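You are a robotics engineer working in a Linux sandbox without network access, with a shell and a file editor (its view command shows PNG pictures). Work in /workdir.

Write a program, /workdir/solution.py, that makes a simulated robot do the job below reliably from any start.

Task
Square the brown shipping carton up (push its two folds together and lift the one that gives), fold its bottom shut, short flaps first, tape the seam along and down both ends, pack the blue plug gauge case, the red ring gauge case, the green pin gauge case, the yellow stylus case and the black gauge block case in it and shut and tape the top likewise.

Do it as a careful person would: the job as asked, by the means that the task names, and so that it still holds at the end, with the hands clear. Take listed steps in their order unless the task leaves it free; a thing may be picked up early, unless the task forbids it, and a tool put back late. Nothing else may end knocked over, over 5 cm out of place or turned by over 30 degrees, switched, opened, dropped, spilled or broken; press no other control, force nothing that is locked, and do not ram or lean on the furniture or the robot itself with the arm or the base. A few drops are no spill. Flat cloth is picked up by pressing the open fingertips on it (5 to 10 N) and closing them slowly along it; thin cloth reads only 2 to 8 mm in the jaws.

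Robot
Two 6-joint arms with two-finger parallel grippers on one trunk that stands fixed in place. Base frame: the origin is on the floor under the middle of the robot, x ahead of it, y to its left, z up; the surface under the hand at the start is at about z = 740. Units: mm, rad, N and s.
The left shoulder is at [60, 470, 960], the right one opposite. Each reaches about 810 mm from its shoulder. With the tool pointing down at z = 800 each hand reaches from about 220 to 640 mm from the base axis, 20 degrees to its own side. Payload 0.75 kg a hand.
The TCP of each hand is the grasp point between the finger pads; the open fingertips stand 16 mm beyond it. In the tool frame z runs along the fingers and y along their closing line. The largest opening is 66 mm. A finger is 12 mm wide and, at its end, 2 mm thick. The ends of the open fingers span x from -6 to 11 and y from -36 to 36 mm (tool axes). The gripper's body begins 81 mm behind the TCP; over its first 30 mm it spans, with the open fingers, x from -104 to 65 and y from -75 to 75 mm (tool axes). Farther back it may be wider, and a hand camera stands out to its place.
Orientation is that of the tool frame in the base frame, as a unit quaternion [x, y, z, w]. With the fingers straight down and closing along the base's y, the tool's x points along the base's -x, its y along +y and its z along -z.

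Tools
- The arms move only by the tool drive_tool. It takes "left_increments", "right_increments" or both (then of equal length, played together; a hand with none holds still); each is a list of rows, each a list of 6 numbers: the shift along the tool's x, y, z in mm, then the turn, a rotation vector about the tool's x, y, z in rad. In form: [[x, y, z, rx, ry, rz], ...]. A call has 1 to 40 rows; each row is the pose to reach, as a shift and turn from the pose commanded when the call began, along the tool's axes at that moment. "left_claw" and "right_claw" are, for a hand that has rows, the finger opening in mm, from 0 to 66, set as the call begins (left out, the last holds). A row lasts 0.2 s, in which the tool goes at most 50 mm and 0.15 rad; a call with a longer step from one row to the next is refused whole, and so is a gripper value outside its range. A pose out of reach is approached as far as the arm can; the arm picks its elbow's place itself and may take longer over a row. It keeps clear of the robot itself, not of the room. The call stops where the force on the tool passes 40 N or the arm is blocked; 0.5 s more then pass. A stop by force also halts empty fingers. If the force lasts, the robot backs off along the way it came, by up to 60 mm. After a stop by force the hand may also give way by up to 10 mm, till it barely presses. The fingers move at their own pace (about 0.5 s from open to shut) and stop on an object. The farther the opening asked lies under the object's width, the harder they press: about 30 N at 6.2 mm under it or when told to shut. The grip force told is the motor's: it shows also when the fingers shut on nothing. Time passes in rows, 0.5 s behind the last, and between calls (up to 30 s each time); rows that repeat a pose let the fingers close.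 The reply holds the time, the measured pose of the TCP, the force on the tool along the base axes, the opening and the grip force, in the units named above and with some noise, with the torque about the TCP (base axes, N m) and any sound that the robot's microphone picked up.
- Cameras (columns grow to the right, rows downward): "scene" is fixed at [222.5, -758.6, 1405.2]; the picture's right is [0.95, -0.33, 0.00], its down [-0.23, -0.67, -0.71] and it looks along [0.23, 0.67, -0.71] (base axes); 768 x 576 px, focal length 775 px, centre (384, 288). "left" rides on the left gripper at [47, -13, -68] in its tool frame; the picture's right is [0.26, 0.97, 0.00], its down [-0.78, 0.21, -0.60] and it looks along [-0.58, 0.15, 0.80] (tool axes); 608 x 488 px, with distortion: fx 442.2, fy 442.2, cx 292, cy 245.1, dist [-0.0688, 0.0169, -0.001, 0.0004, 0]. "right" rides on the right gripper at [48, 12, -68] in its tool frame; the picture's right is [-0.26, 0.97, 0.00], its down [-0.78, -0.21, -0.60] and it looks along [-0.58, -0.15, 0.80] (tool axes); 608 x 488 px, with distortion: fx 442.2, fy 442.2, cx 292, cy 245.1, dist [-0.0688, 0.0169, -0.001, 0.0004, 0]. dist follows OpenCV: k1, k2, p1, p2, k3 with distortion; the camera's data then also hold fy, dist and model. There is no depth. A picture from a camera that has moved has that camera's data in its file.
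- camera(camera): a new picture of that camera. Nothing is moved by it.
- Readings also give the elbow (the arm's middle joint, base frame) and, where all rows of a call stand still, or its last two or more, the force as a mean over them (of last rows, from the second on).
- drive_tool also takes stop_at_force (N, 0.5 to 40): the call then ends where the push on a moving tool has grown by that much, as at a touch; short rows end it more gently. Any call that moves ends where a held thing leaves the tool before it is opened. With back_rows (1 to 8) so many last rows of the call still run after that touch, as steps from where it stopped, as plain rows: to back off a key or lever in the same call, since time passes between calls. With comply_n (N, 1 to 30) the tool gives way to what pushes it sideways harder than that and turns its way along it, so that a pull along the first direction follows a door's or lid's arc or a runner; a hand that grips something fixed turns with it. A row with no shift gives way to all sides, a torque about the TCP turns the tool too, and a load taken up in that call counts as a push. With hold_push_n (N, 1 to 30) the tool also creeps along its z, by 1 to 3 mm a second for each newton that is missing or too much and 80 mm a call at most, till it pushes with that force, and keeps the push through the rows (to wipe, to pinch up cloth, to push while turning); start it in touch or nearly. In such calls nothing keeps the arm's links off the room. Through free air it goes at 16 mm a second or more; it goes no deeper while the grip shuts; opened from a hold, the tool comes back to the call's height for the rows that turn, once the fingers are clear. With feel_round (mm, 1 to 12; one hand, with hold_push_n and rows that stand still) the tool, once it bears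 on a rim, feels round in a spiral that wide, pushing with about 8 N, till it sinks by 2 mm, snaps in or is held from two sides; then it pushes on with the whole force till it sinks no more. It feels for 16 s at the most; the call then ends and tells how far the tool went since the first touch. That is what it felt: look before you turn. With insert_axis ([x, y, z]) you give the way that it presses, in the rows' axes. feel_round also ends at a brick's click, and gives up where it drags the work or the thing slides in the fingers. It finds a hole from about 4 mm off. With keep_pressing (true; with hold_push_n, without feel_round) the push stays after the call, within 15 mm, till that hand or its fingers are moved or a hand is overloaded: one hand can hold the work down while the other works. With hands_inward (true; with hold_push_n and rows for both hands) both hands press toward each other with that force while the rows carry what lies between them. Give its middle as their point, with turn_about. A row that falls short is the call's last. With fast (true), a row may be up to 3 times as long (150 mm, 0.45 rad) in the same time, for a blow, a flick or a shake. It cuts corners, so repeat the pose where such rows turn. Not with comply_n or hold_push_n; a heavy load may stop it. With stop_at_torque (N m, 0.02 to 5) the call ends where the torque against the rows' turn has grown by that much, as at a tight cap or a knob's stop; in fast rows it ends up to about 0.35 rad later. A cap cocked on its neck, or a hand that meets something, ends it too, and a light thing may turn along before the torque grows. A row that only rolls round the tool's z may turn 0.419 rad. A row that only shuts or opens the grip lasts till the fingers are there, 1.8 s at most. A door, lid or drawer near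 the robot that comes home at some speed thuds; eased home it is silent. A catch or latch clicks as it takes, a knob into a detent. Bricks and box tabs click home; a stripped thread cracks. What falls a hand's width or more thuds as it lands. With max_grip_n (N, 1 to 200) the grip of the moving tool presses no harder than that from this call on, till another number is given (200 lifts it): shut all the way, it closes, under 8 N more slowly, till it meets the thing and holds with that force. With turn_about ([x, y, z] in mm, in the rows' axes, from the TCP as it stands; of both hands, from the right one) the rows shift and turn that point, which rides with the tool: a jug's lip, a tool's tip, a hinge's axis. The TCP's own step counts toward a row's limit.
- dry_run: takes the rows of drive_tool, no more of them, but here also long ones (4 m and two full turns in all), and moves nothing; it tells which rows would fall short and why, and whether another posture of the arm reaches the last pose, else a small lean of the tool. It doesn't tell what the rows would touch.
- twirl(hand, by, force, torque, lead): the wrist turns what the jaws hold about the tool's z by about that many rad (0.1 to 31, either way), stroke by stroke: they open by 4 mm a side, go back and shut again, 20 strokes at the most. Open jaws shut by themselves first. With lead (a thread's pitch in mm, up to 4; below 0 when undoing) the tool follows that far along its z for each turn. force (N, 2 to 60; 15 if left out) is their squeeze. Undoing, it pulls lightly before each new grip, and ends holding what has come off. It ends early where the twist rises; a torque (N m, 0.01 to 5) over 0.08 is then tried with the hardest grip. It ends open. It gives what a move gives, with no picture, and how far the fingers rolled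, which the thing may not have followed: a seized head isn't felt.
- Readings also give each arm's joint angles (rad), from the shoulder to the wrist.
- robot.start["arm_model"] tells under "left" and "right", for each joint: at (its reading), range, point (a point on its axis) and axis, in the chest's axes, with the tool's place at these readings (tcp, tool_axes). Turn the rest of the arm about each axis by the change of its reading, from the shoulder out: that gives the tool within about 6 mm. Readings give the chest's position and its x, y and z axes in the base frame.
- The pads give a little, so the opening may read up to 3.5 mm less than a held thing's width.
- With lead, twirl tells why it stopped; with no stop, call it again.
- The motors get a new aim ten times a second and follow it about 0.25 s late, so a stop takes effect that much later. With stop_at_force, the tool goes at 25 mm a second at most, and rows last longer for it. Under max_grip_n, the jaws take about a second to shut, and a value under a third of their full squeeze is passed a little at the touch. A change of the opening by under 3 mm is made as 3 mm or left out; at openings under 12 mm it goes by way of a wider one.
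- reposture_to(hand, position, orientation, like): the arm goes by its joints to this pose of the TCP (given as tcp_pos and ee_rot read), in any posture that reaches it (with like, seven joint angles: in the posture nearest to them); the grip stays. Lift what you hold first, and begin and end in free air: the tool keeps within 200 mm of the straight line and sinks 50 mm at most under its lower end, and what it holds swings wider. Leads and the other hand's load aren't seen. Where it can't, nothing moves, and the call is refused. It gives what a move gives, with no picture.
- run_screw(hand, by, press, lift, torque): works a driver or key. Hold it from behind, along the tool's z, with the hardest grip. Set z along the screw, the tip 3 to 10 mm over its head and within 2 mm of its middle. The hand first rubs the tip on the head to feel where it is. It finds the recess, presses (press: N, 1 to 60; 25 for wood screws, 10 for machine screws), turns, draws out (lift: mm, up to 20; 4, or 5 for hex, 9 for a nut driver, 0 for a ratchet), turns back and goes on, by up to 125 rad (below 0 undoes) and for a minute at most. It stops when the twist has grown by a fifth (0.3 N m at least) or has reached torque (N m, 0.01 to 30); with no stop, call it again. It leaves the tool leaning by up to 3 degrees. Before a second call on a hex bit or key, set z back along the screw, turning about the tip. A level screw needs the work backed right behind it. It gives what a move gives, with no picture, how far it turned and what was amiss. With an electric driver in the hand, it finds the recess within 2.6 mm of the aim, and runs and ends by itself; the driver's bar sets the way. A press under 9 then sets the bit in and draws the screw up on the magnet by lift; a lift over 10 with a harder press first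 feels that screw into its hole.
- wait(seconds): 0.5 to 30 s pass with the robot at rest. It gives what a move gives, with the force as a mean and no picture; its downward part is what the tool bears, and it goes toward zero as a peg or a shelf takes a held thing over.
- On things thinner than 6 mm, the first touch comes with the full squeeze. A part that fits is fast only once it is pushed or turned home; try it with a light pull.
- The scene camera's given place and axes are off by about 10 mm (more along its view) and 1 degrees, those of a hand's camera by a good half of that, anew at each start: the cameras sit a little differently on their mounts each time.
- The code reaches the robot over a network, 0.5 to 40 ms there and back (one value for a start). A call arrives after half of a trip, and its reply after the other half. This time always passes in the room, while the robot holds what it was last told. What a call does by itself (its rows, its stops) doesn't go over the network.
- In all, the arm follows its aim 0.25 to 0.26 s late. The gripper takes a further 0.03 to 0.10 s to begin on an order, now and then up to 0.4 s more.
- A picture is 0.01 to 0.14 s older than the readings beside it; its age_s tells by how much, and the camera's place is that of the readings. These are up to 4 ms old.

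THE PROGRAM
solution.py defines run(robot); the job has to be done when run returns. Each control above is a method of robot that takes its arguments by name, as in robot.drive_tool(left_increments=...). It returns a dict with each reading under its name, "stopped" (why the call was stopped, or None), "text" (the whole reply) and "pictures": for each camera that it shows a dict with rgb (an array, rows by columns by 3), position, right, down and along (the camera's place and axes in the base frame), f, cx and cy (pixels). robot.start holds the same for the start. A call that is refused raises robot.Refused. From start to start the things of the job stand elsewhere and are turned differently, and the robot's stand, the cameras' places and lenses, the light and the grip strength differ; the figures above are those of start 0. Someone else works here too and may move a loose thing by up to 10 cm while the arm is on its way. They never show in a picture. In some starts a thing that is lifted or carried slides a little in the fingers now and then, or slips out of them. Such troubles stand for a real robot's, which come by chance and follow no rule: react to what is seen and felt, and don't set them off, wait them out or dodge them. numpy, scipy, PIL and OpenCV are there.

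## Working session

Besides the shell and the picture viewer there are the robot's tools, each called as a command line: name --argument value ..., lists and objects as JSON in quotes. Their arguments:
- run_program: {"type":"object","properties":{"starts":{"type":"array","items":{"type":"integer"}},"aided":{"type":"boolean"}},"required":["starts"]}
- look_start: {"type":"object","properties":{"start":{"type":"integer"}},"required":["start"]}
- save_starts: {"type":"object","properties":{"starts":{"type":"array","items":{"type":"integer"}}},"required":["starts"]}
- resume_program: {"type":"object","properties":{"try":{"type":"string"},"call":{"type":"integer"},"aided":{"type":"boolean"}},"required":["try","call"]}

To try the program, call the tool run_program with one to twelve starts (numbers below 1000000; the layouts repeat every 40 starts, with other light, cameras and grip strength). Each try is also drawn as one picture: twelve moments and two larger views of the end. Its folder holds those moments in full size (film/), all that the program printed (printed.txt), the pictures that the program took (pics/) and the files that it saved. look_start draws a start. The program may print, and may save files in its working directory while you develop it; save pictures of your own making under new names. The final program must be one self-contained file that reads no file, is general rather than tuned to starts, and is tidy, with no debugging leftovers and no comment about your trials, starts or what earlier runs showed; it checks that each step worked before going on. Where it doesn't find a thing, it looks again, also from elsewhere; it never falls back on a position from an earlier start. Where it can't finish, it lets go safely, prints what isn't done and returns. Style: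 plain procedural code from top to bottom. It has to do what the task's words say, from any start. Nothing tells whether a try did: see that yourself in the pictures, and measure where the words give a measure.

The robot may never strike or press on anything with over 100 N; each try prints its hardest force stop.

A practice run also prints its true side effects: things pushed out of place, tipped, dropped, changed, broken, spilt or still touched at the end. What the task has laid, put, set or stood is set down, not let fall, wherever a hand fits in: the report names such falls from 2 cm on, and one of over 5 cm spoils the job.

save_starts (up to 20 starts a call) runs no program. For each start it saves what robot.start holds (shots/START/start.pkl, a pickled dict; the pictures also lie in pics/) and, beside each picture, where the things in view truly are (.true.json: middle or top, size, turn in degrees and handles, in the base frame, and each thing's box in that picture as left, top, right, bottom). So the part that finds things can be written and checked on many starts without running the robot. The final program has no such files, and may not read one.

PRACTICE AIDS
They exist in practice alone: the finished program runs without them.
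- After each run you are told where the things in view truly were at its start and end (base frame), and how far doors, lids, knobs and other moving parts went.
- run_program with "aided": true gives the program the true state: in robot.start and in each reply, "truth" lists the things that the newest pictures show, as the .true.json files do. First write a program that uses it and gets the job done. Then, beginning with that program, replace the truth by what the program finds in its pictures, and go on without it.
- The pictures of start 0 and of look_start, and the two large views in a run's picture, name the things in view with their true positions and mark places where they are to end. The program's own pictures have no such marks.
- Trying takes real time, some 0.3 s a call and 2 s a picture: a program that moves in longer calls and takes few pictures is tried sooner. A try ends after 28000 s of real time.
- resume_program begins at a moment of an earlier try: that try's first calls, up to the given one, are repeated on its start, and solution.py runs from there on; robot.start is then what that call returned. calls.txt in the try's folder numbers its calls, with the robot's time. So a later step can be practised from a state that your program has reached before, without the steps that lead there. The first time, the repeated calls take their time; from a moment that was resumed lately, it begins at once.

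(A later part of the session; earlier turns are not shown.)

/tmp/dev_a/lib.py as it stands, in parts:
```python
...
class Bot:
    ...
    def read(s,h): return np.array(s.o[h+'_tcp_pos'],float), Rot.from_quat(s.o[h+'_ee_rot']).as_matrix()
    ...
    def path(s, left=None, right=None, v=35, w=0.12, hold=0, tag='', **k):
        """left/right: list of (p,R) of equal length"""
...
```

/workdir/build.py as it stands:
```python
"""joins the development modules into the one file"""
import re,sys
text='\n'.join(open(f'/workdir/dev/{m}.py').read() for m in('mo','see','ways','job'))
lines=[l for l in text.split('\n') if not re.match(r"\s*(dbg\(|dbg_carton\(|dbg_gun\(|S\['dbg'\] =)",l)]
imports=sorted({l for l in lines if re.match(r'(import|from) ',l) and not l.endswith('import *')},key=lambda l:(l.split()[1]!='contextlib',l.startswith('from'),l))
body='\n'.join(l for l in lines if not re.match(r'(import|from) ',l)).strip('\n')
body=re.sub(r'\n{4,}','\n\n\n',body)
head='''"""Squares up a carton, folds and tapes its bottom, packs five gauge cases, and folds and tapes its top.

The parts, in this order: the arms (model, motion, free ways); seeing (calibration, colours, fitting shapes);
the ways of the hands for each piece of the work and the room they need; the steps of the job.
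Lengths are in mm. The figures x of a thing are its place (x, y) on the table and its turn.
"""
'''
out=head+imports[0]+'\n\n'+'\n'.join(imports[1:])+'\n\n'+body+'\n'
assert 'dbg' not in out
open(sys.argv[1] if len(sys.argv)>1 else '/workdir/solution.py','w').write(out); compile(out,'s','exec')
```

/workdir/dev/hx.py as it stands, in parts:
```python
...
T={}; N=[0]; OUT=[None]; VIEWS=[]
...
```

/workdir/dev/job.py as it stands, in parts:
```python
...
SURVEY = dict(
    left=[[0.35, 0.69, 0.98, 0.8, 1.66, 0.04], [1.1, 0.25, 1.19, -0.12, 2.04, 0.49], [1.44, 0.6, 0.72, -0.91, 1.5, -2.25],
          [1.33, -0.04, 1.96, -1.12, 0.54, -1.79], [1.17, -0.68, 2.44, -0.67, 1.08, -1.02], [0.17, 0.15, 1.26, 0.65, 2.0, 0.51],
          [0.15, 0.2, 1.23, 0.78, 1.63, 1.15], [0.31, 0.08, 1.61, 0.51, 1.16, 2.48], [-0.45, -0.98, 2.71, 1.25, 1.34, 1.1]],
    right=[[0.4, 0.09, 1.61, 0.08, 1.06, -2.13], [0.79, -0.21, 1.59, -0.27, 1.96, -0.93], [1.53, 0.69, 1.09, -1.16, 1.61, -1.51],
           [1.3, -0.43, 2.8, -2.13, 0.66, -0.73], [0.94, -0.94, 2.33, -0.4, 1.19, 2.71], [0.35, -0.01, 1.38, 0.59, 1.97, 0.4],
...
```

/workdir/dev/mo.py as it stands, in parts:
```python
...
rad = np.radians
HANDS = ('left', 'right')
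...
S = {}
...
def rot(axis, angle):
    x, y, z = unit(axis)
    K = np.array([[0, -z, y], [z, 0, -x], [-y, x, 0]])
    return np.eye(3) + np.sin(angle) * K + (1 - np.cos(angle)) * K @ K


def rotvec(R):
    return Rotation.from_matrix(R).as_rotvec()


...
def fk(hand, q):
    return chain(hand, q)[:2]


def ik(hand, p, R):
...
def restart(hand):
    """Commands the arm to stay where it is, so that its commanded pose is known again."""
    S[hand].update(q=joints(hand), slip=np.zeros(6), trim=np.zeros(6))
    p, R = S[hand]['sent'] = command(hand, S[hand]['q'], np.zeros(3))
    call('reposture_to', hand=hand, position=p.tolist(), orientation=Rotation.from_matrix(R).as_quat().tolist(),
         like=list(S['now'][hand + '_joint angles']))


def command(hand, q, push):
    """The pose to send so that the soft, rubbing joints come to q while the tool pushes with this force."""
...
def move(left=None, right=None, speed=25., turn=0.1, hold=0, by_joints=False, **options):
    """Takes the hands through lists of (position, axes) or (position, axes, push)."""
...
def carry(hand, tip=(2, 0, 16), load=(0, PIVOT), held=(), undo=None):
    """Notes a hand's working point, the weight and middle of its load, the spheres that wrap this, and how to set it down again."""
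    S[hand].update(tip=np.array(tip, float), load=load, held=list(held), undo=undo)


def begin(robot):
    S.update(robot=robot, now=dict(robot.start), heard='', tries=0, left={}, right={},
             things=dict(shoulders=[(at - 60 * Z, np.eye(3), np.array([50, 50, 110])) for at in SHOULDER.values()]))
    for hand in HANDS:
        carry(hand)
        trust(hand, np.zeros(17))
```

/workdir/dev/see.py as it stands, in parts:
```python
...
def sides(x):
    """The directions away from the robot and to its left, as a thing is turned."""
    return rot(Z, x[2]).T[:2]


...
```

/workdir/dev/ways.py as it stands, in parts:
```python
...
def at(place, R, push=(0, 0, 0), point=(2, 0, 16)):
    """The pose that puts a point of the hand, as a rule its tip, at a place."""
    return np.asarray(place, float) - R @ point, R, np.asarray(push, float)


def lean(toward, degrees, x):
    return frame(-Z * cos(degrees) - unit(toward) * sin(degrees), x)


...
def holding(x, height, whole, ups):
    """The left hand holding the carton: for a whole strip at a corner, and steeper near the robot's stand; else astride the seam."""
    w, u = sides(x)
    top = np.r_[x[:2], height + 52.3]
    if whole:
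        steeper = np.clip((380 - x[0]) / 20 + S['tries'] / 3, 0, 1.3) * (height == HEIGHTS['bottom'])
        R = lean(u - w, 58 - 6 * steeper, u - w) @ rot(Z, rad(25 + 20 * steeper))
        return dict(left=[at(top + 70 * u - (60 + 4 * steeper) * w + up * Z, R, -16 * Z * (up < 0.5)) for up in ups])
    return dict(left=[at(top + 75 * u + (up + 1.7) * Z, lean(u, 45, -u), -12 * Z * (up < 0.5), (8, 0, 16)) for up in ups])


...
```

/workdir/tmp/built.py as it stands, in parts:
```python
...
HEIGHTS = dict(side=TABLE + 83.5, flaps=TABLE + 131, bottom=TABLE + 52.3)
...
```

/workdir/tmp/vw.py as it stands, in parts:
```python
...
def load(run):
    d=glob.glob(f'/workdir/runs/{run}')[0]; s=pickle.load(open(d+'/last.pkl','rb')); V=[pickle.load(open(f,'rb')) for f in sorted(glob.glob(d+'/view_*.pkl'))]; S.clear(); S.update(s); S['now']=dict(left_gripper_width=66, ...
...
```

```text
truly, at the end (base frame, mm): brown shipping carton middle [467.0, -160.0, 792.0], turned -88.0 degrees; red tape gun middle [479.0, -547.0, 769.0], turned -1.0 degrees; yellow polishing cloth middle [400.0, -785.0, 758.0], its own corners [[345.0, -786.0, 741.0], [400.0, -865.0, 741.0], [451.0, -863.0, 745.0], [387.0, -655.0, 741.0]], 27% lying open; grey outgoing tray middle [412.0, 112.0, 748.0], turned -105.0 degrees; brown shipping carton right wall middle [389.0, -281.0, 792.0], turned to 88.9 degrees (shut 90.0, open 0.0); brown shipping carton right top flap middle [387.0, -241.0, 833.0], turned to 98.6 degrees (shut 90.0, open 0.0)
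truly, parts that move: brown shipping carton left bottom flap turns from 90 (shut) to 0 (open) degrees: 0 at the start, 0 to 152 on the way, 89.7 at the end; brown shipping carton front bottom flap turns from 90 (shut) to 0 (open) degrees: 0 at the start, 0 to 90.6 on the way, 90 at the end; brown shipping carton left wall turns from 90 (shut) to 0 (open) degrees: 2 at the start, 2 to 135 on the way, 88.9 at the end; brown shipping carton left top flap turns from 90 (shut) to 0 (open) degrees: 0 at the start, 0 to 156.1 on the way, 95.2 at the end; brown shipping carton back bottom flap turns from 90 (shut) to 0 (open) degrees: 0 at the start, -12.9 to 90.7 on the way, 90 at the end; brown shipping carton front top flap turns from 90 (shut) to 0 (open) degrees: 0 at the start, -32.1 to 90.6 on the way, 90.3 at the end; brown shipping carton back wall turns from 90 (shut) to 0 (open) degrees: 178 at the start, 45 to 178 on the way, 91.1 at the end; brown shipping carton right bottom flap turns from 90 (shut) to 0 (open) degrees: -0 at the start, -0 to 160.5 on the way, 89.7 at the end
Trouble while trying to pack the blue case: stopped in row 8 (right hand): the held thing left the tool; the commanded pose is now the measured one
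Trouble while trying to pack the yellow case: stopped in row 6 (right hand): the held thing left the tool; the commanded pose is now the measured one
Trouble while trying to tape the seam: stopped in row 21 (right hand): the held thing left the tool; the commanded pose is now the measured one
Trouble while trying to tape the seam: stopped in row 3 (right hand): the force on the tool passed its limit at 40 N (the readings are from after the stop); the commanded pose is now the measured one
The carton is packed and taped.

start 5290: the program ran to its end; ended at 1270 s after 467 calls; force stops 0; side effects: none; picture: runs/085_start5290/film.png
truly, at the start (base frame, mm): brown shipping carton middle [360.0, -222.0, 742.0], turned -94.0 degrees; blue plug gauge case middle [385.0, 105.0, 758.0], turned -81.0 degrees; brown shipping carton inside top [315.0, -219.0, 823.0], turned -94.0 degrees; red ring gauge case middle [418.0, 23.0, 759.0], turned -81.0 degrees; green pin gauge case middle [259.0, -4.0, 760.0], turned -81.0 degrees; yellow stylus case middle [259.0, 84.0, 757.0], turned -81.0 degrees; black gauge block case middle [338.0, 9.0, 758.0], turned -81.0 degrees; grey outgoing tray middle [331.0, 49.0, 748.0], turned -81.0 degrees; brown shipping carton back top flap middle [439.0, -389.0, 751.0], turned to 0.0 degrees (shut 90.0, open 0.0); brown shipping carton right top flap middle [432.0, -423.0, 745.0], turned to -0.0 degrees (shut 90.0, open 0.0); brown shipping carton back wall middle [348.0, -382.0, 751.0], turned to 178.0 degrees (shut 90.0, open 0.0); brown shipping carton right wall middle [345.0, -417.0, 745.0], turned to 2.0 degrees (shut 90.0, open 0.0); parcel leaflet middle [671.0, -256.0, 873.0], turned -82.0 degrees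; red tape gun middle [470.0, -609.0, 769.0], turned -1.0 degrees; brown shipping carton back bottom flap middle [257.0, -375.0, 751.0], turned to 0.0 degrees (shut 90.0, open 0.0); brown shipping carton front top flap middle [451.0, -229.0, 742.0], turned to 0.0 degrees (shut 90.0, open 0.0)
truly, at the end (base frame, mm): brown shipping carton middle [460.0, -188.0, 792.0], turned -89.0 degrees; red tape gun middle [456.0, -620.0, 769.0], turned -2.0 degrees; yellow polishing cloth middle [350.0, -833.0, 759.0], its own corners [[295.0, -835.0, 741.0], [350.0, -915.0, 741.0], [401.0, -912.0, 745.0], [337.0, -697.0, 741.0]], 28% lying open; brown shipping carton right wall middle [381.0, -309.0, 792.0], turned to 88.4 degrees (shut 90.0, open 0.0); brown shipping carton right top flap middle [379.0, -268.0, 834.0], turned to 96.7 degrees (shut 90.0, open 0.0); grey outgoing tray middle [331.0, 49.0, 748.0], turned -81.0 degrees
truly, parts that move: brown shipping carton back top flap turns from 90 (shut) to 0 (open) degrees: 0 at the start, -26.8 to 90.6 on the way, 90.5 at the end; brown shipping carton right top flap turns from 90 (shut) to 0 (open) degrees: -0 at the start, -0.9 to 158.6 on the way, 96.7 at the end; brown shipping carton back wall turns from 90 (shut) to 0 (open) degrees: 178 at the start, 45 to 178 on the way, 91.6 at the end; brown shipping carton right wall turns from 90 (shut) to 0 (open) degrees: 2 at the start, 2 to 135 on the way, 88.4 at the end; brown shipping carton back bottom flap turns from 90 (shut) to 0 (open) degrees: 0 at the start, -13 to 90.5 on the way, 90 at the end; brown shipping carton front top flap turns from 90 (shut) to 0 (open) degrees: 0 at the start, -30.8 to 90.4 on the way, 90.2 at the end; brown shipping carton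 right bottom flap turns from 90 (shut) to 0 (open) degrees: -0 at the start, -0 to 159.5 on the way, 89.7 at the end; brown shipping carton left bottom flap turns from 90 (shut) to 0 (open) degrees: 0 at the start, 0 to 148.4 on the way, 89.7 at the end
Trouble while trying to pack the green case: the green case has been moved
The carton is packed and taped.

start 5332: the program ran to its end; ended at 1322 s after 481 calls; force stops 0; side effects: none; picture: runs/085_start5332/film.png
truly, at the start (base frame, mm): brown shipping carton middle [456.0, -151.0, 742.0], turned -79.0 degrees; blue plug gauge case middle [521.0, 157.0, 758.0], turned -82.0 degrees; brown shipping carton inside top [412.0, -159.0, 823.0], turned -79.0 degrees; red ring gauge case middle [552.0, 75.0, 759.0], turned -82.0 degrees; green pin gauge case middle [391.0, 53.0, 760.0], turned -82.0 degrees; yellow stylus case middle [395.0, 141.0, 757.0], turned -82.0 degrees; black gauge block case middle [471.0, 64.0, 758.0], turned -82.0 degrees; grey outgoing tray middle [465.0, 104.0, 748.0], turned -82.0 degrees; brown shipping carton left bottom flap middle [364.0, -133.0, 748.0], turned to 0.0 degrees (shut 90.0, open 0.0); brown shipping carton front bottom flap middle [366.0, -168.0, 742.0], turned to 0.0 degrees (shut 90.0, open 0.0); brown shipping carton left wall middle [450.0, -117.0, 748.0], turned to 2.0 degrees (shut 90.0, open 0.0); brown shipping carton back bottom flap middle [396.0, -325.0, 751.0], turned to 0.0 degrees (shut 90.0, open 0.0); brown shipping carton back wall middle [486.0, -308.0, 751.0], turned to 178.0 degrees (shut 90.0, open 0.0); brown shipping carton left top flap middle [536.0, -100.0, 748.0], turned to 0.0 degrees (shut 90.0, open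 0.0); brown shipping carton front top flap middle [546.0, -134.0, 742.0], turned to 0.0 degrees (shut 90.0, open 0.0); brown shipping carton back top flap middle [576.0, -291.0, 751.0], turned to 0.0 degrees (shut 90.0, open 0.0)
truly, at the end (base frame, mm): brown shipping carton middle [469.0, -168.0, 792.0], turned -92.0 degrees; red tape gun middle [467.0, -489.0, 769.0], turned -3.0 degrees; yellow polishing cloth middle [450.0, -783.0, 759.0], its own corners [[395.0, -785.0, 741.0], [450.0, -865.0, 741.0], [501.0, -862.0, 745.0], [439.0, -644.0, 741.0]], 27% lying open; brown shipping carton right wall middle [383.0, -283.0, 792.0], turned to 89.3 degrees (shut 90.0, open 0.0); brown shipping carton right top flap middle [384.0, -242.0, 838.0], turned to 91.6 degrees (shut 90.0, open 0.0)
truly, parts that move: brown shipping carton left bottom flap turns from 90 (shut) to 0 (open) degrees: 0 at the start, 0 to 152.1 on the way, 89.7 at the end; brown shipping carton front bottom flap turns from 90 (shut) to 0 (open) degrees: 0 at the start, 0 to 90.7 on the way, 90 at the end; brown shipping carton left wall turns from 90 (shut) to 0 (open) degrees: 2 at the start, 2 to 135 on the way, 89.3 at the end; brown shipping carton back bottom flap turns from 90 (shut) to 0 (open) degrees: 0 at the start, -12.6 to 90.6 on the way, 90 at the end; brown shipping carton back wall turns from 90 (shut) to 0 (open) degrees: 178 at the start, 45 to 178 on the way, 90.7 at the end; brown shipping carton left top flap turns from 90 (shut) to 0 (open) degrees: 0 at the start, 0 to 159.8 on the way, 97.5 at the end; brown shipping carton front top flap turns from 90 (shut) to 0 (open) degrees: 0 at the start, -32.7 to 90.7 on the way, 90.4 at the end; brown shipping carton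 back top flap turns from 90 (shut) to 0 (open) degrees: 0 at the start, -26.8 to 90.6 on the way, 90.4 at the end
The carton is packed and taped.

start 5376: the program ran to its end; ended at 1325 s after 473 calls; force stops 0; side effects: none; picture: runs/085_start5376/film.png
truly, at the start (base frame, mm): brown shipping carton middle [497.0, -158.0, 742.0], turned -108.0 degrees; blue plug gauge case middle [546.0, 150.0, 758.0], turned -91.0 degrees; brown shipping carton inside top [454.0, -144.0, 823.0], turned -108.0 degrees; red ring gauge case middle [565.0, 64.0, 759.0], turned -91.0 degrees; green pin gauge case middle [403.0, 66.0, 760.0], turned -91.0 degrees; yellow stylus case middle [419.0, 152.0, 757.0], turned -91.0 degrees; black gauge block case middle [483.0, 65.0, 758.0], turned -91.0 degrees; brown shipping carton front bottom flap middle [410.0, -129.0, 742.0], turned to 0.0 degrees (shut 90.0, open 0.0); brown shipping carton left bottom flap middle [425.0, -97.0, 748.0], turned to 0.0 degrees (shut 90.0, open 0.0); brown shipping carton back bottom flap middle [360.0, -281.0, 751.0], turned to 0.0 degrees (shut 90.0, open 0.0); brown shipping carton left wall middle [508.0, -125.0, 748.0], turned to 2.0 degrees (shut 90.0, open 0.0); brown shipping carton right bottom flap middle [352.0, -316.0, 745.0], turned to -0.0 degrees (shut 90.0, open 0.0); brown shipping carton back wall middle [446.0, -310.0, 751.0], turned to 178.0 degrees (shut 90.0, open 0.0); brown shipping carton right wall middle [435.0, -343.0, 745.0], turned to 2.0 degrees (shut 90.0, open 0.0); grey outgoing tray middle [483.0, 105.0, 748.0], turned -91.0 degrees; brown shipping carton left top flap middle [591.0, -152.0, 748.0], turned to 0.0 degrees (shut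 90.0, open 0.0)
truly, at the end (base frame, mm): brown shipping carton middle [460.0, -169.0, 792.0], turned -93.0 degrees; yellow polishing cloth middle [450.0, -783.0, 758.0], its own corners [[395.0, -785.0, 741.0], [450.0, -865.0, 741.0], [502.0, -862.0, 745.0], [432.0, -653.0, 741.0]], 28% lying open; red tape gun middle [571.0, -570.0, 769.0], turned -1.0 degrees; brown shipping carton right wall middle [373.0, -283.0, 792.0], turned to 89.3 degrees (shut 90.0, open 0.0); brown shipping carton right top flap middle [374.0, -242.0, 838.0], turned to 91.9 degrees (shut 90.0, open 0.0)
truly, parts that move: brown shipping carton front bottom flap turns from 90 (shut) to 0 (open) degrees: 0 at the start, -0.1 to 90.8 on the way, 90 at the end; brown shipping carton left bottom flap turns from 90 (shut) to 0 (open) degrees: 0 at the start, 0 to 152.1 on the way, 89.7 at the end; brown shipping carton back bottom flap turns from 90 (shut) to 0 (open) degrees: 0 at the start, -12.5 to 90.7 on the way, 90 at the end; brown shipping carton left wall turns from 90 (shut) to 0 (open) degrees: 2 at the start, 2 to 135 on the way, 89.3 at the end; brown shipping carton right bottom flap turns from 90 (shut) to 0 (open) degrees: -0 at the start, -0 to 159.9 on the way, 89.7 at the end; brown shipping carton back wall turns from 90 (shut) to 0 (open) degrees: 178 at the start, 45 to 178 on the way, 90.7 at the end; brown shipping carton right wall turns from 90 (shut) to 0 (open) degrees: 2 at the start, 2 to 135 on the way, 89.3 at the end; brown shipping carton left top flap turns from 90 (shut) to 0 (open) degrees: 0 at the start, 0 to 158.2 on the way, 96.4 at the end
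The carton is packed and taped.

start 5421: the program ran to its end; ended at 1293 s after 463 calls; force stops 0; side effects: none; picture: runs/085_start5421/film.png
truly, at the start (base frame, mm): brown shipping carton middle [354.0, -210.0, 742.0], turned -82.0 degrees; blue plug gauge case middle [412.0, 132.0, 758.0], turned -77.0 degrees; brown shipping carton inside top [309.0, -216.0, 823.0], turned -82.0 degrees; red ring gauge case middle [451.0, 52.0, 759.0], turned -77.0 degrees; green pin gauge case middle [293.0, 16.0, 760.0], turned -77.0 degrees; yellow stylus case middle [288.0, 103.0, 757.0], turned -77.0 degrees; black gauge block case middle [371.0, 34.0, 758.0], turned -77.0 degrees; brown shipping carton left wall middle [349.0, -176.0, 748.0], turned to 2.0 degrees (shut 90.0, open 0.0); brown shipping carton front top flap middle [444.0, -198.0, 742.0], turned to 0.0 degrees (shut 90.0, open 0.0); brown shipping carton left top flap middle [435.0, -164.0, 748.0], turned to 0.0 degrees (shut 90.0, open 0.0); brown shipping carton back wall middle [375.0, -369.0, 751.0], turned to 178.0 degrees (shut 90.0, open 0.0); brown shipping carton back top flap middle [466.0, -356.0, 751.0], turned to 0.0 degrees (shut 90.0, open 0.0); brown shipping carton left bottom flap middle [262.0, -188.0, 748.0], turned to 0.0 degrees (shut 90.0, open 0.0); brown shipping carton front bottom flap middle [263.0, -223.0, 742.0], turned to 0.0 degrees (shut 90.0, open 0.0); brown shipping carton back bottom flap middle [285.0, -381.0, 751.0], turned to 0.0 degrees (shut 90.0, open 0.0); grey outgoing tray middle [362.0, 73.0, 748.0], turned -77.0 degrees
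truly, at the end (base frame, mm): brown shipping carton middle [470.0, -175.0, 792.0], turned -88.0 degrees; red tape gun middle [448.0, -597.0, 769.0], turned 2.0 degrees; yellow polishing cloth middle [350.0, -833.0, 759.0], its own corners [[295.0, -835.0, 741.0], [350.0, -915.0, 741.0], [401.0, -912.0, 745.0], [339.0, -694.0, 741.0]], 27% lying open; brown shipping carton right wall middle [392.0, -297.0, 792.0], turned to 88.4 degrees (shut 90.0, open 0.0); brown shipping carton right top flap middle [390.0, -257.0, 833.0], turned to 99.2 degrees (shut 90.0, open 0.0); grey outgoing tray middle [362.0, 73.0, 748.0], turned -77.0 degrees
truly, parts that move: brown shipping carton left wall turns from 90 (shut) to 0 (open) degrees: 2 at the start, 2 to 135 on the way, 88.4 at the end; brown shipping carton front top flap turns from 90 (shut) to 0 (open) degrees: 0 at the start, -30.9 to 90.5 on the way, 90.2 at the end; brown shipping carton left top flap turns from 90 (shut) to 0 (open) degrees: 0 at the start, 0 to 154 on the way, 94.1 at the end; brown shipping carton back wall turns from 90 (shut) to 0 (open) degrees: 178 at the start, 45 to 178 on the way, 91.6 at the end; brown shipping carton back top flap turns from 90 (shut) to 0 (open) degrees: 0 at the start, -27.2 to 90.7 on the way, 90.6 at the end; brown shipping carton left bottom flap turns from 90 (shut) to 0 (open) degrees: 0 at the start, 0 to 149.7 on the way, 89.7 at the end; brown shipping carton front bottom flap turns from 90 (shut) to 0 (open) degrees: 0 at the start, 0 to 90.6 on the way, 90 at the end; brown shipping carton back bottom flap turns from 90 (shut) to 0 (open) degrees: 0 at the start, -13.7 to 90.6 on the way, 90 at the end
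Trouble while trying to pack the green case: stopped in row 6 (right hand): the held thing left the tool; the commanded pose is now the measured one
The carton is packed and taped.

start 5474: the program ran to its end; ended at 1568 s after 597 calls; force stops 0; side effects: none; picture: runs/085_start5474/film.png
truly, at the start (base frame, mm): brown shipping carton middle [408.0, -5.0, 742.0], turned -100.0 degrees; blue plug gauge case middle [365.0, 215.0, 758.0], turned 88.0 degrees; brown shipping carton inside top [364.0, 3.0, 823.0], turned -100.0 degrees; red ring gauge case middle [348.0, 302.0, 759.0], turned 88.0 degrees; green pin gauge case middle [510.0, 296.0, 760.0], turned 88.0 degrees; yellow stylus case middle [491.0, 210.0, 757.0], turned 88.0 degrees; black gauge block case middle [430.0, 299.0, 758.0], turned 88.0 degrees; brown shipping carton back bottom flap middle [290.0, -146.0, 751.0], turned to 0.0 degrees (shut 90.0, open 0.0); brown shipping carton front bottom flap middle [318.0, 12.0, 742.0], turned to 0.0 degrees (shut 90.0, open 0.0); brown shipping carton back wall middle [380.0, -162.0, 751.0], turned to 178.0 degrees (shut 90.0, open 0.0); brown shipping carton left bottom flap middle [328.0, 45.0, 748.0], turned to 0.0 degrees (shut 90.0, open 0.0); brown shipping carton left wall middle [414.0, 30.0, 748.0], turned to 2.0 degrees (shut 90.0, open 0.0); brown shipping carton back top flap middle [470.0, -178.0, 751.0], turned to 0.0 degrees (shut 90.0, open 0.0); brown shipping carton front top flap middle [498.0, -21.0, 742.0], turned to 0.0 degrees (shut 90.0, open 0.0); brown shipping carton left top flap middle [501.0, 14.0, 748.0], turned to 0.0 degrees (shut 90.0, open 0.0); grey outgoing tray middle [428.0,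 259.0, 748.0], turned 88.0 degrees
truly, at the end (base frame, mm): brown shipping carton middle [469.0, -159.0, 792.0], turned -93.0 degrees; yellow polishing cloth middle [350.0, -633.0, 759.0], its own corners [[295.0, -635.0, 741.0], [350.0, -715.0, 741.0], [401.0, -712.0, 745.0], [339.0, -494.0, 741.0]], 27% lying open; grey outgoing tray middle [428.0, 259.0, 748.0], turned 88.0 degrees; red tape gun middle [390.0, -378.0, 769.0], turned 0.0 degrees
truly, parts that move: brown shipping carton back bottom flap turns from 90 (shut) to 0 (open) degrees: 0 at the start, -13.2 to 90.5 on the way, 90 at the end; brown shipping carton front bottom flap turns from 90 (shut) to 0 (open) degrees: 0 at the start, -0.5 to 90.4 on the way, 90 at the end; brown shipping carton back wall turns from 90 (shut) to 0 (open) degrees: 178 at the start, 45 to 178 on the way, 92 at the end; brown shipping carton left bottom flap turns from 90 (shut) to 0 (open) degrees: 0 at the start, 0 to 153 on the way, 89.7 at the end; brown shipping carton left wall turns from 90 (shut) to 0 (open) degrees: 2 at the start, 2 to 135 on the way, 88 at the end; brown shipping carton back top flap turns from 90 (shut) to 0 (open) degrees: 0 at the start, -29 to 90.5 on the way, 90.5 at the end; brown shipping carton front top flap turns from 90 (shut) to 0 (open) degrees: 0 at the start, -31.6 to 90.5 on the way, 90.2 at the end; brown shipping carton left top flap turns from 90 (shut) to 0 (open) degrees: 0 at the start, 0 to 156.5 on the way, 95.5 at the end
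Trouble while trying to fold the flaps in: the short flaps do not stay down
Trouble while trying to fold the flaps in: the short flaps do not stay down
Trouble while trying to fold the flaps in: the short flaps do not stay down
The carton is packed and taped.
```

```bash
cd /workdir; python3 - <<'E'
import cv2,glob,numpy as np
ims=[]
for d in sorted(glob.glob('runs/085_*')):
    im=cv2.imread(d+'/film.png')[600:1000,53:586].copy(); im=cv2.resize(im,(426,320)); cv2.putText(im,d[-4:],(5,22),0,0.8,(0,255,255),2); ims.append(im)
cv2.imwrite('tmp/mt.png',np.vstack([np.hstack(ims[i:i+4]) for i in range(0,12,4)]))
E
cat > solution.py <<'E'
import sys,pickle; sys.path.insert(0,'/workdir/dev')
from hx import *
def run(robot):
    begin(robot); S.update({k:v for k,v in pickle.load(open('/workdir/runs/083_start4027/last.pkl','rb')).items() if k in('left','right')})
    for h in HANDS: carry(h); restart(h)
    move(right=[fk('right',SURVEY['right'][-1])],by_joints=True)
    def hp(cx,ln,roll,dw,k,up,F=16):
        x=np.r_[cx,-125,rad(-1),rad([92,90,90,90,90])]; w,u=sides(x); top=np.r_[x[:2],HEIGHTS['bottom']+52.3]
        return at(top+70*u-dw*w+up*Z,lean(u-k*w,ln,u-k*w)@rot(Z,rad(roll)),-F*Z*(up<.5))
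    move(left=[hp(370,52,30,60,1,80)],by_joints=True,left_claw=0,hold=2)
    p0,R0=S['left']['sent']; keep=dict(S['left'])
    for ln,roll,dw,k,F in ((58,25,60,1,16),(52,45,64,1,16),(50,51,65,1,16),(54,25,60,1,16),(50,25,60,1,16),(50,35,60,1,16),(46,35,66,1,16),(54,25,60,.7,16),(54,15,60,1,16),(58,25,60,1,10),(54,30,60,1,11),(52,30,66,1,12)):
        out=[]
        for cx in (340,355,370,385):
            S['left']=dict(keep); rows=[]
            for up in (30,12,0):
                p,R,f=hp(cx,ln,roll,dw,k,up,F); pc,Rc=command('left',ik('left',p,R),f); rows.append(np.r_[R0.T@(pc-p0),rotvec(R0.T@Rc)].tolist())
            t=robot.dry_run(left_increments=rows)['text']
            import re
            m=re.findall(r'row (\d+): ([^;]*); short by ([\d.]+) mm',t)
            out.append(f"{cx}:"+(','.join(f'r{a} {b[-9:]} {c}' for a,b,c in m) or ('ok' if 'short' not in t else t[:120])))
        print(ln,roll,dw,k,F,'|',' | '.join(out))
    print(t[:300])
E
```

```text
(no output)
```

run_program --starts '[4027]' --aided true

```text
start 4027: the program ran to its end; ended at 18 s after 52 calls; force stops 0; side effects: none; picture: runs/086_start4027/film.png
truly, at the start (base frame, mm): blue plug gauge case middle [392.0, 306.0, 758.0], turned -90.0 degrees; brown shipping carton inside top [273.0, 9.0, 823.0], turned -113.0 degrees; red ring gauge case middle [412.0, 220.0, 759.0], turned -90.0 degrees; green pin gauge case middle [250.0, 220.0, 760.0], turned -90.0 degrees; yellow stylus case middle [265.0, 306.0, 757.0], turned -90.0 degrees; black gauge block case middle [330.0, 220.0, 758.0], turned -90.0 degrees; brown shipping carton left wall middle [327.0, 24.0, 748.0], turned to 2.0 degrees (shut 90.0, open 0.0); brown shipping carton left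 top flap middle [408.0, -10.0, 748.0], turned to 0.0 degrees (shut 90.0, open 0.0); brown shipping carton front top flap middle [398.0, -44.0, 742.0], turned to 0.0 degrees (shut 90.0, open 0.0); brown shipping carton left bottom flap middle [247.0, 58.0, 748.0], turned to 0.0 degrees (shut 90.0, open 0.0); brown shipping carton front bottom flap middle [229.0, 27.0, 742.0], turned to 0.0 degrees (shut 90.0, open 0.0); brown shipping carton back wall middle [251.0, -156.0, 751.0], turned to 178.0 degrees (shut 90.0, open 0.0); brown shipping carton back top flap middle [335.0, -191.0, 751.0], turned to 0.0 degrees (shut 90.0, open 0.0); brown shipping carton back bottom flap middle [167.0, -120.0, 751.0], turned to 0.0 degrees (shut 90.0, open 0.0); parcel leaflet middle [644.0, -30.0, 873.0], turned -94.0 degrees; grey outgoing tray middle [330.0, 260.0, 748.0], turned -90.0 degrees
truly, at the end (base frame, mm): blue plug gauge case middle [392.0, 306.0, 758.0], turned -90.0 degrees; red ring gauge case middle [412.0, 220.0, 759.0], turned -90.0 degrees; green pin gauge case middle [250.0, 220.0, 760.0], turned -90.0 degrees; yellow stylus case middle [265.0, 306.0, 757.0], turned -90.0 degrees; black gauge block case middle [330.0, 220.0, 758.0], turned -90.0 degrees; brown shipping carton left wall middle [327.0, 24.0, 748.0], turned to 2.0 degrees (shut 90.0, open 0.0); brown shipping carton front top flap middle [398.0, -44.0, 742.0], turned to 0.0 degrees (shut 90.0, open 0.0); brown shipping carton left top flap middle [408.0, -10.0, 748.0], turned to 0.0 degrees (shut 90.0, open 0.0); brown shipping carton front bottom flap middle [229.0, 27.0, 742.0], turned to 0.0 degrees (shut 90.0, open 0.0); brown shipping carton left bottom flap middle [247.0, 58.0,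 748.0], turned to 0.0 degrees (shut 90.0, open 0.0); brown shipping carton back wall middle [251.0, -156.0, 751.0], turned to 178.0 degrees (shut 90.0, open 0.0); brown shipping carton back top flap middle [335.0, -191.0, 751.0], turned to 0.0 degrees (shut 90.0, open 0.0); brown shipping carton back bottom flap middle [167.0, -120.0, 751.0], turned to 0.0 degrees (shut 90.0, open 0.0); yellow polishing cloth middle [300.0, -633.0, 759.0], its own corners [[245.0, -635.0, 741.0], [300.0, -715.0, 741.0], [351.0, -712.0, 745.0], [289.0, -494.0, 741.0]], 27% lying open; red tape gun middle [345.0, -332.0, 769.0], turned -9.0 degrees; parcel leaflet middle [644.0, -30.0, 873.0], turned -94.0 degrees
truly, parts that move: brown shipping carton left wall turns from 90 (shut) to 0 (open) degrees: 2 at the start, 2 to 2 on the way, 2 at the end; brown shipping carton left top flap turns from 90 (shut) to 0 (open) degrees: 0 at the start, 0 to 0 on the way, 0 at the end; brown shipping carton front top flap turns from 90 (shut) to 0 (open) degrees: 0 at the start, 0 to 0 on the way, 0 at the end; brown shipping carton left bottom flap turns from 90 (shut) to 0 (open) degrees: 0 at the start, 0 to 0 on the way, 0 at the end; brown shipping carton front bottom flap turns from 90 (shut) to 0 (open) degrees: 0 at the start, 0 to 0 on the way, 0 at the end; brown shipping carton back wall turns from 90 (shut) to 0 (open) degrees: 178 at the start, 178 to 178 on the way, 178 at the end; brown shipping carton back top flap turns from 90 (shut) to 0 (open) degrees: 0 at the start, 0 to 0 on the way, 0 at the end; brown shipping carton back bottom flap turns from 90 (shut) to 0 (open) degrees: 0 at the start, 0 to 0 on the way, 0 at the end
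58 25 60 1 16 | 340:r3 ot's body 14.0 | 355:r3 ot's body 16.0 | 370:r3 ot's body 15.0 | 385:ok
52 45 64 1 16 | 340:r3 ot's body 16.0 | 355:r3 ot's body 16.0 | 370:r3 ot's body 9.0 | 385:ok
50 51 65 1 16 | 340:r3 ot's body 15.0 | 355:r3 ot's body 16.0 | 370:r3 ot's body 5.0 | 385:ok
54 25 60 1 16 | 340:r3 ot's body 6.0 | 355:r3 ot's body 6.0 | 370:r3 ot's body 5.0 | 385:ok
50 25 60 1 16 | 340:ok | 355:ok | 370:ok | 385:ok
50 35 60 1 16 | 340:r3 ot's body 5.0 | 355:r3 ot's body 6.0 | 370:ok | 385:ok
46 35 66 1 16 | 340:ok | 355:ok | 370:ok | 385:ok
54 25 60 0.7 16 | 340:r3 ot's body 8.0 | 355:r3 ot's body 8.0 | 370:ok | 385:ok
54 15 60 1 16 | 340:r3 ot's body 4.0 | 355:ok | 370:ok | 385:ok
58 25 60 1 10 | 340:r3 ot's body 4.0 | 355:r3 ot's body 4.0 | 370:ok | 385:ok
54 30 60 1 11 | 340:ok | 355:ok | 370:ok | 385:ok
52 30 66 1 12 | 340:ok | 355:ok | 370:ok | 385:ok
every row is in reach
```

View /workdir/tmp/mt.png

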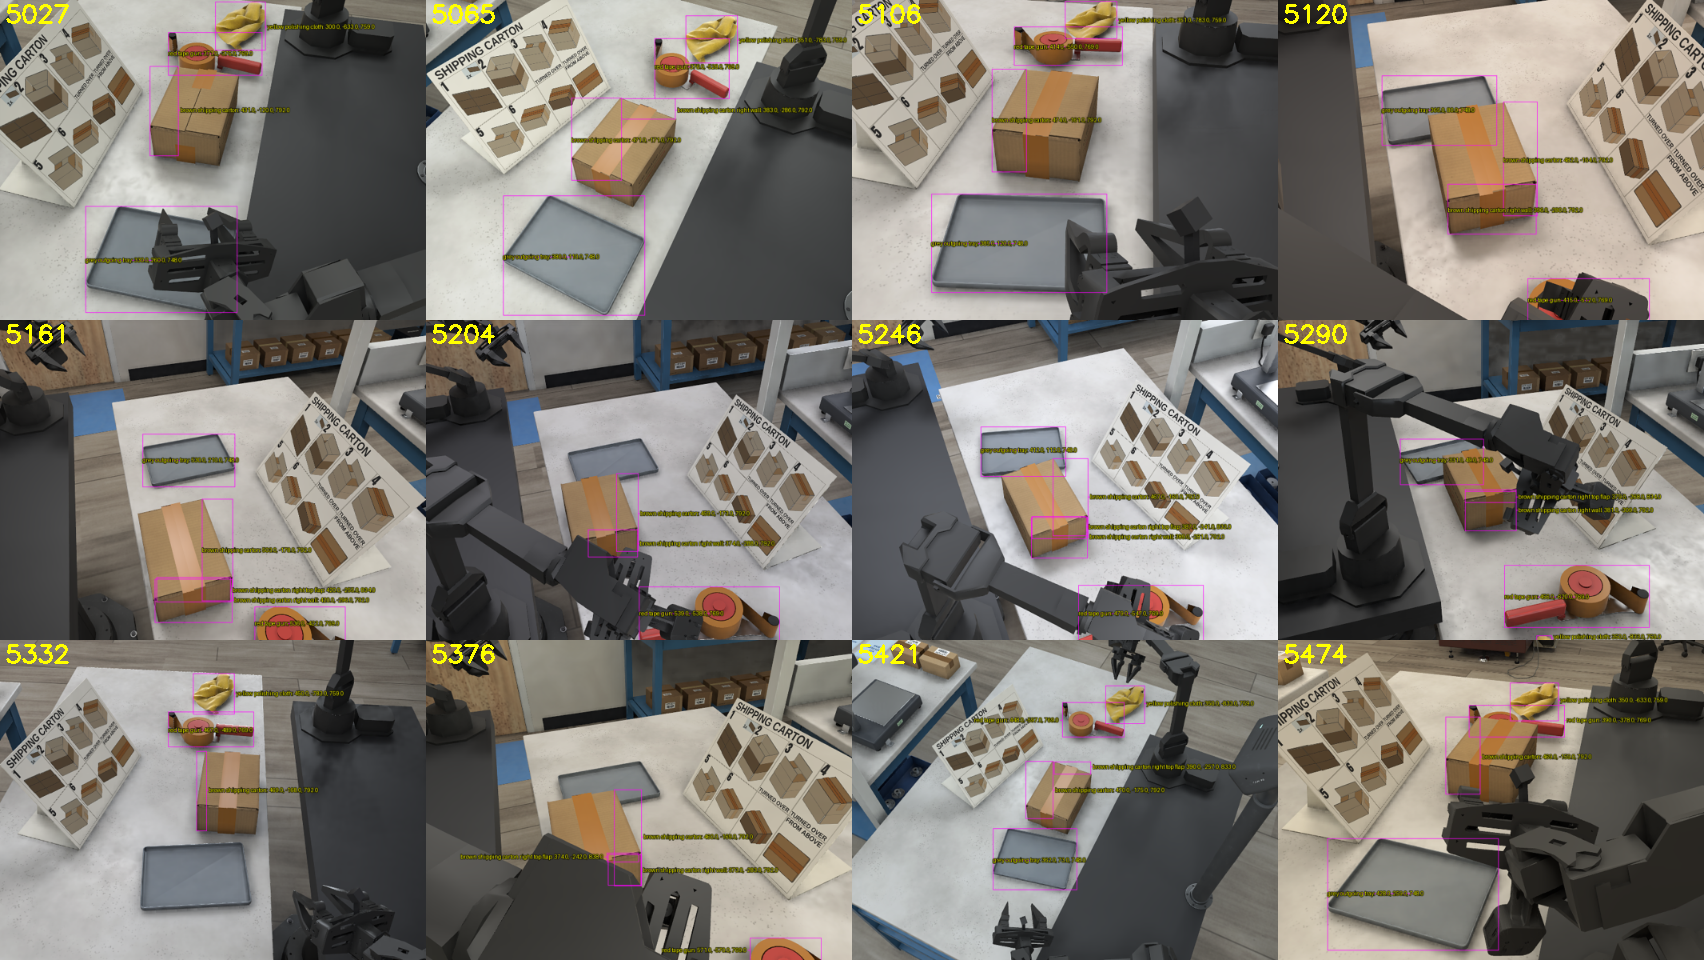

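```bash
cd /workdir; cp old/solution_085.py solution.py
```

```text
(no output)
```

```bash
cd /workdir; for d in runs/085_*; do echo $d $(stat -c %y $d/solution.py | cut -c12-19) $(stat -c %y $d/pics/000_scene.png | cut -c12-19) $(stat -c %y $d/film.png | cut -c12-19); done
python3 - <<'E'
import os; os.chdir('/workdir/dev')
def rep(f,a,b):
    s=open(f).read(); assert s.count(a)==1,(f,a); open(f,'w').write(s.replace(a,b))
rep('ways.py','''        steeper = np.clip((380 - x[0]) / 20 + S['tries'] / 3, 0, 1.3) * (height == HEIGHTS['bottom'])
        R = lean(u - w, 58 - 6 * steeper, u - w) @ rot(Z, rad(25 + 20 * steeper))
        return dict(left=[at(top + 70 * u - (60 + 4 * steeper) * w + up * Z, R, -16 * Z * (up < 0.5)) for up in ups])''',
'''        steeper = min(np.interp(x[0], [368, 378], [1, 0]) + S['tries'] / 2, 1.4) * (height == HEIGHTS['bottom'])
        R = lean(u - w, 58 - 5 * steeper, u - w) @ rot(Z, rad(25 - 2 * steeper))
        return dict(left=[at(top + 70 * u - (60 + 4 * steeper) * w + up * Z, R, (3 * steeper - 16) * Z * (up < 0.5)) for up in ups])''')
E
cat > solution.py <<'E'
import sys,pickle,re,glob; sys.path.insert(0,'/workdir/dev')
from hx import *
def run(robot):
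    begin(robot)
    for h in HANDS: restart(h)
    move(right=[fk('right',SURVEY['right'][-1])],by_joints=True)
    def hp(cx,yaw,ups): return holding(np.r_[cx,-125,rad(yaw),rad([92,90,90,90,90])],HEIGHTS['bottom'],True,ups)['left']
    move(left=hp(360,0,[80]),by_joints=True,left_claw=0,hold=2)
    p0,R0=S['left']['sent']
    for f in ['/workdir/runs/083_start4027/last.pkl','/workdir/runs/083_start4407/last.pkl']+sorted(glob.glob('/workdir/runs/077_*/last.pkl'))[:2]:
      keep=pickle.load(open(f,'rb'))['left']
      for S['tries'] in (0,1):
        out=[]
        for cx,yaw in ((335,0),(350,-3),(350,4),(365,0),(374,0),(380,0)):
            S['left']=dict(keep); carry('left'); rows=[]
            for p,R,F in hp(cx,yaw,[30,12,0]):
                pc,Rc=command('left',ik('left',p,R),F); rows.append(np.r_[R0.T@(pc-p0),rotvec(R0.T@Rc)].tolist())
            t=robot.dry_run(left_increments=rows)['text']
            m=re.findall(r'row (\d+): ([^;]*); short by ([\d.]+) mm',t)
            out.append(f"{cx},{yaw}:"+(','.join(f'r{a} {c}' for a,b,c in m) or ('ok' if 'short' not in t else t[:120])))
        print(f[-22:-9],S['tries'],'|',' | '.join(out))
E
```

```text
runs/085_start5027 07:51:29 00:00:00 00:00:00
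runs/085_start5065 07:52:15 00:00:00 00:00:00
runs/085_start5106 07:50:49 00:00:00 00:00:00
runs/085_start5120 07:51:27 00:00:00 00:00:00
runs/085_start5161 07:50:49 00:00:00 00:00:00
runs/085_start5204 07:52:16 00:00:00 00:00:00
runs/085_start5246 07:51:33 00:00:00 00:00:00
runs/085_start5290 07:52:12 00:00:00 00:00:00
runs/085_start5332 07:50:52 00:00:00 00:00:00
runs/085_start5376 07:51:31 00:00:00 00:00:00
runs/085_start5421 07:52:09 00:00:00 00:00:00
runs/085_start5474 07:50:52 00:00:00 00:00:00
```

run_program --starts '[4027]' --aided true

```text
start 4027: the program ran to its end; ended at 18 s after 52 calls; force stops 0; side effects: none; picture: runs/087_start4027/film.png
truly, at the start (base frame, mm): blue plug gauge case middle [392.0, 306.0, 758.0], turned -90.0 degrees; brown shipping carton inside top [273.0, 9.0, 823.0], turned -113.0 degrees; red ring gauge case middle [412.0, 220.0, 759.0], turned -90.0 degrees; green pin gauge case middle [250.0, 220.0, 760.0], turned -90.0 degrees; yellow stylus case middle [265.0, 306.0, 757.0], turned -90.0 degrees; black gauge block case middle [330.0, 220.0, 758.0], turned -90.0 degrees; brown shipping carton left wall middle [327.0, 24.0, 748.0], turned to 2.0 degrees (shut 90.0, open 0.0); brown shipping carton left top flap middle [408.0, -10.0, 748.0], turned to 0.0 degrees (shut 90.0, open 0.0); brown shipping carton front top flap middle [398.0, -44.0, 742.0], turned to 0.0 degrees (shut 90.0, open 0.0); brown shipping carton left bottom flap middle [247.0, 58.0, 748.0], turned to 0.0 degrees (shut 90.0, open 0.0); brown shipping carton front bottom flap middle [229.0, 27.0, 742.0], turned to 0.0 degrees (shut 90.0, open 0.0); brown shipping carton back wall middle [251.0, -156.0, 751.0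], turned to 178.0 degrees (shut 90.0, open 0.0); brown shipping carton back top flap middle [335.0, -191.0, 751.0], turned to 0.0 degrees (shut 90.0, open 0.0); brown shipping carton back bottom flap middle [167.0, -120.0, 751.0], turned to 0.0 degrees (shut 90.0, open 0.0); parcel leaflet middle [644.0, -30.0, 873.0], turned -94.0 degrees; grey outgoing tray middle [330.0, 260.0, 748.0], turned -90.0 degrees
truly, at the end (base frame, mm): blue plug gauge case middle [392.0, 306.0, 758.0], turned -90.0 degrees; red ring gauge case middle [412.0, 220.0, 759.0], turned -90.0 degrees; green pin gauge case middle [250.0, 220.0, 760.0], turned -90.0 degrees; yellow stylus case middle [265.0, 306.0, 757.0], turned -90.0 degrees; black gauge block case middle [330.0, 220.0, 758.0], turned -90.0 degrees; brown shipping carton left wall middle [327.0, 24.0, 748.0], turned to 2.0 degrees (shut 90.0, open 0.0); brown shipping carton left bottom flap middle [247.0, 58.0, 748.0], turned to 0.0 degrees (shut 90.0, open 0.0); brown shipping carton front bottom flap middle [229.0, 27.0, 742.0], turned to 0.0 degrees (shut 90.0, open 0.0); brown shipping carton left top flap middle [408.0, -10.0, 748.0], turned to 0.0 degrees (shut 90.0, open 0.0); brown shipping carton front top flap middle [398.0, -44.0, 742.0], turned to 0.0 degrees (shut 90.0, open 0.0); brown shipping carton back wall middle [251.0, -156.0, 751.0], turned to 178.0 degrees (shut 90.0, open 0.0); brown shipping carton back bottom flap middle [167.0, -120.0, 751.0], turned to 0.0 degrees (shut 90.0, open 0.0); brown shipping carton back top flap middle [335.0, -191.0, 751.0], turned to 0.0 degrees (shut 90.0, open 0.0); yellow polishing cloth middle [300.0, -633.0, 759.0], its own corners [[245.0, -635.0, 741.0],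 [300.0, -715.0, 741.0], [351.0, -712.0, 745.0], [289.0, -494.0, 741.0]], 27% lying open; grey outgoing tray middle [330.0, 260.0, 748.0], turned -90.0 degrees; red tape gun middle [345.0, -332.0, 769.0], turned -9.0 degrees
truly, parts that move: brown shipping carton left wall turns from 90 (shut) to 0 (open) degrees: 2 at the start, 2 to 2 on the way, 2 at the end; brown shipping carton left top flap turns from 90 (shut) to 0 (open) degrees: 0 at the start, 0 to 0 on the way, 0 at the end; brown shipping carton front top flap turns from 90 (shut) to 0 (open) degrees: 0 at the start, 0 to 0 on the way, 0 at the end; brown shipping carton left bottom flap turns from 90 (shut) to 0 (open) degrees: 0 at the start, 0 to 0 on the way, 0 at the end; brown shipping carton front bottom flap turns from 90 (shut) to 0 (open) degrees: 0 at the start, 0 to 0 on the way, 0 at the end; brown shipping carton back wall turns from 90 (shut) to 0 (open) degrees: 178 at the start, 178 to 178 on the way, 178 at the end; brown shipping carton back top flap turns from 90 (shut) to 0 (open) degrees: 0 at the start, 0 to 0 on the way, 0 at the end; brown shipping carton back bottom flap turns from 90 (shut) to 0 (open) degrees: 0 at the start, 0 to 0 on the way, 0 at the end
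083_start4027 0 | 335,0:ok | 350,-3:ok | 350,4:ok | 365,0:ok | 374,0:ok | 380,0:ok
083_start4027 1 | 335,0:ok | 350,-3:ok | 350,4:ok | 365,0:ok | 374,0:ok | 380,0:ok
083_start4407 0 | 335,0:ok | 350,-3:ok | 350,4:ok | 365,0:ok | 374,0:ok | 380,0:ok
083_start4407 1 | 335,0:ok | 350,-3:ok | 350,4:ok | 365,0:ok | 374,0:ok | 380,0:ok
077_start1000 0 | 335,0:ok | 350,-3:ok | 350,4:ok | 365,0:ok | 374,0:ok | 380,0:ok
077_start1000 1 | 335,0:ok | 350,-3:ok | 350,4:ok | 365,0:ok | 374,0:ok | 380,0:ok
077_start1465 0 | 335,0:ok | 350,-3:ok | 350,4:ok | 365,0:ok | 374,0:ok | 380,0:ok
077_start1465 1 | 335,0:ok | 350,-3:ok | 350,4:ok | 365,0:ok | 374,0:ok | 380,0:ok
```

```bash
cd /workdir; python3 build.py; diff old/solution_085.py solution.py; cd tmp; timeout 100 python3 mock.py 27 | tail -1 | cut -c1-150
```

```text
871,873c871,873
<         steeper = np.clip((380 - x[0]) / 20 + S['tries'] / 3, 0, 1.3) * (height == HEIGHTS['bottom'])
<         R = lean(u - w, 58 - 6 * steeper, u - w) @ rot(Z, rad(25 + 20 * steeper))
<         return dict(left=[at(top + 70 * u - (60 + 4 * steeper) * w + up * Z, R, -16 * Z * (up < 0.5)) for up in ups])
---
>         steeper = min(np.interp(x[0], [368, 378], [1, 0]) + S['tries'] / 2, 1.4) * (height == HEIGHTS['bottom'])
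>         R = lean(u - w, 58 - 5 * steeper, u - w) @ rot(Z, rad(25 - 2 * steeper))
>         return dict(left=[at(top + 70 * u - (60 + 4 * steeper) * w + up * Z, R, (3 * steeper - 16) * Z * (up < 0.5)) for up in ups])
27 ok T1190 cpu12 | gun room 2; gun room 24; plan [45 -30] 24 0 4; plan [0 0] 0 0 4; stand at [355 -66] 33; gun room 13; az71 el19 m1; az71 el19 m2; g
```

```bash
cd /workdir; cp solution.py old/solution_088.py; head -14 solution.py; grep -c "" solution.py; grep -n "open(\|pickle\|truth\|sys\.\|dbg" solution.py
```

```text
"""Squares up a carton, folds and tapes its bottom, packs five gauge cases, and folds and tapes its top.

The parts, in this order: the arms (model, motion, free ways); seeing (calibration, colours, fitting shapes);
the ways of the hands for each piece of the work and the room they need; the steps of the job.
Lengths are in mm. The figures x of a thing are its place (x, y) on the table and its turn.
"""
from contextlib import suppress

import cv2
import numpy as np
from scipy.ndimage import map_coordinates
from scipy.optimize import least_squares
from scipy.sparse import coo_matrix
from scipy.sparse.csgraph import connected_components
1951
```

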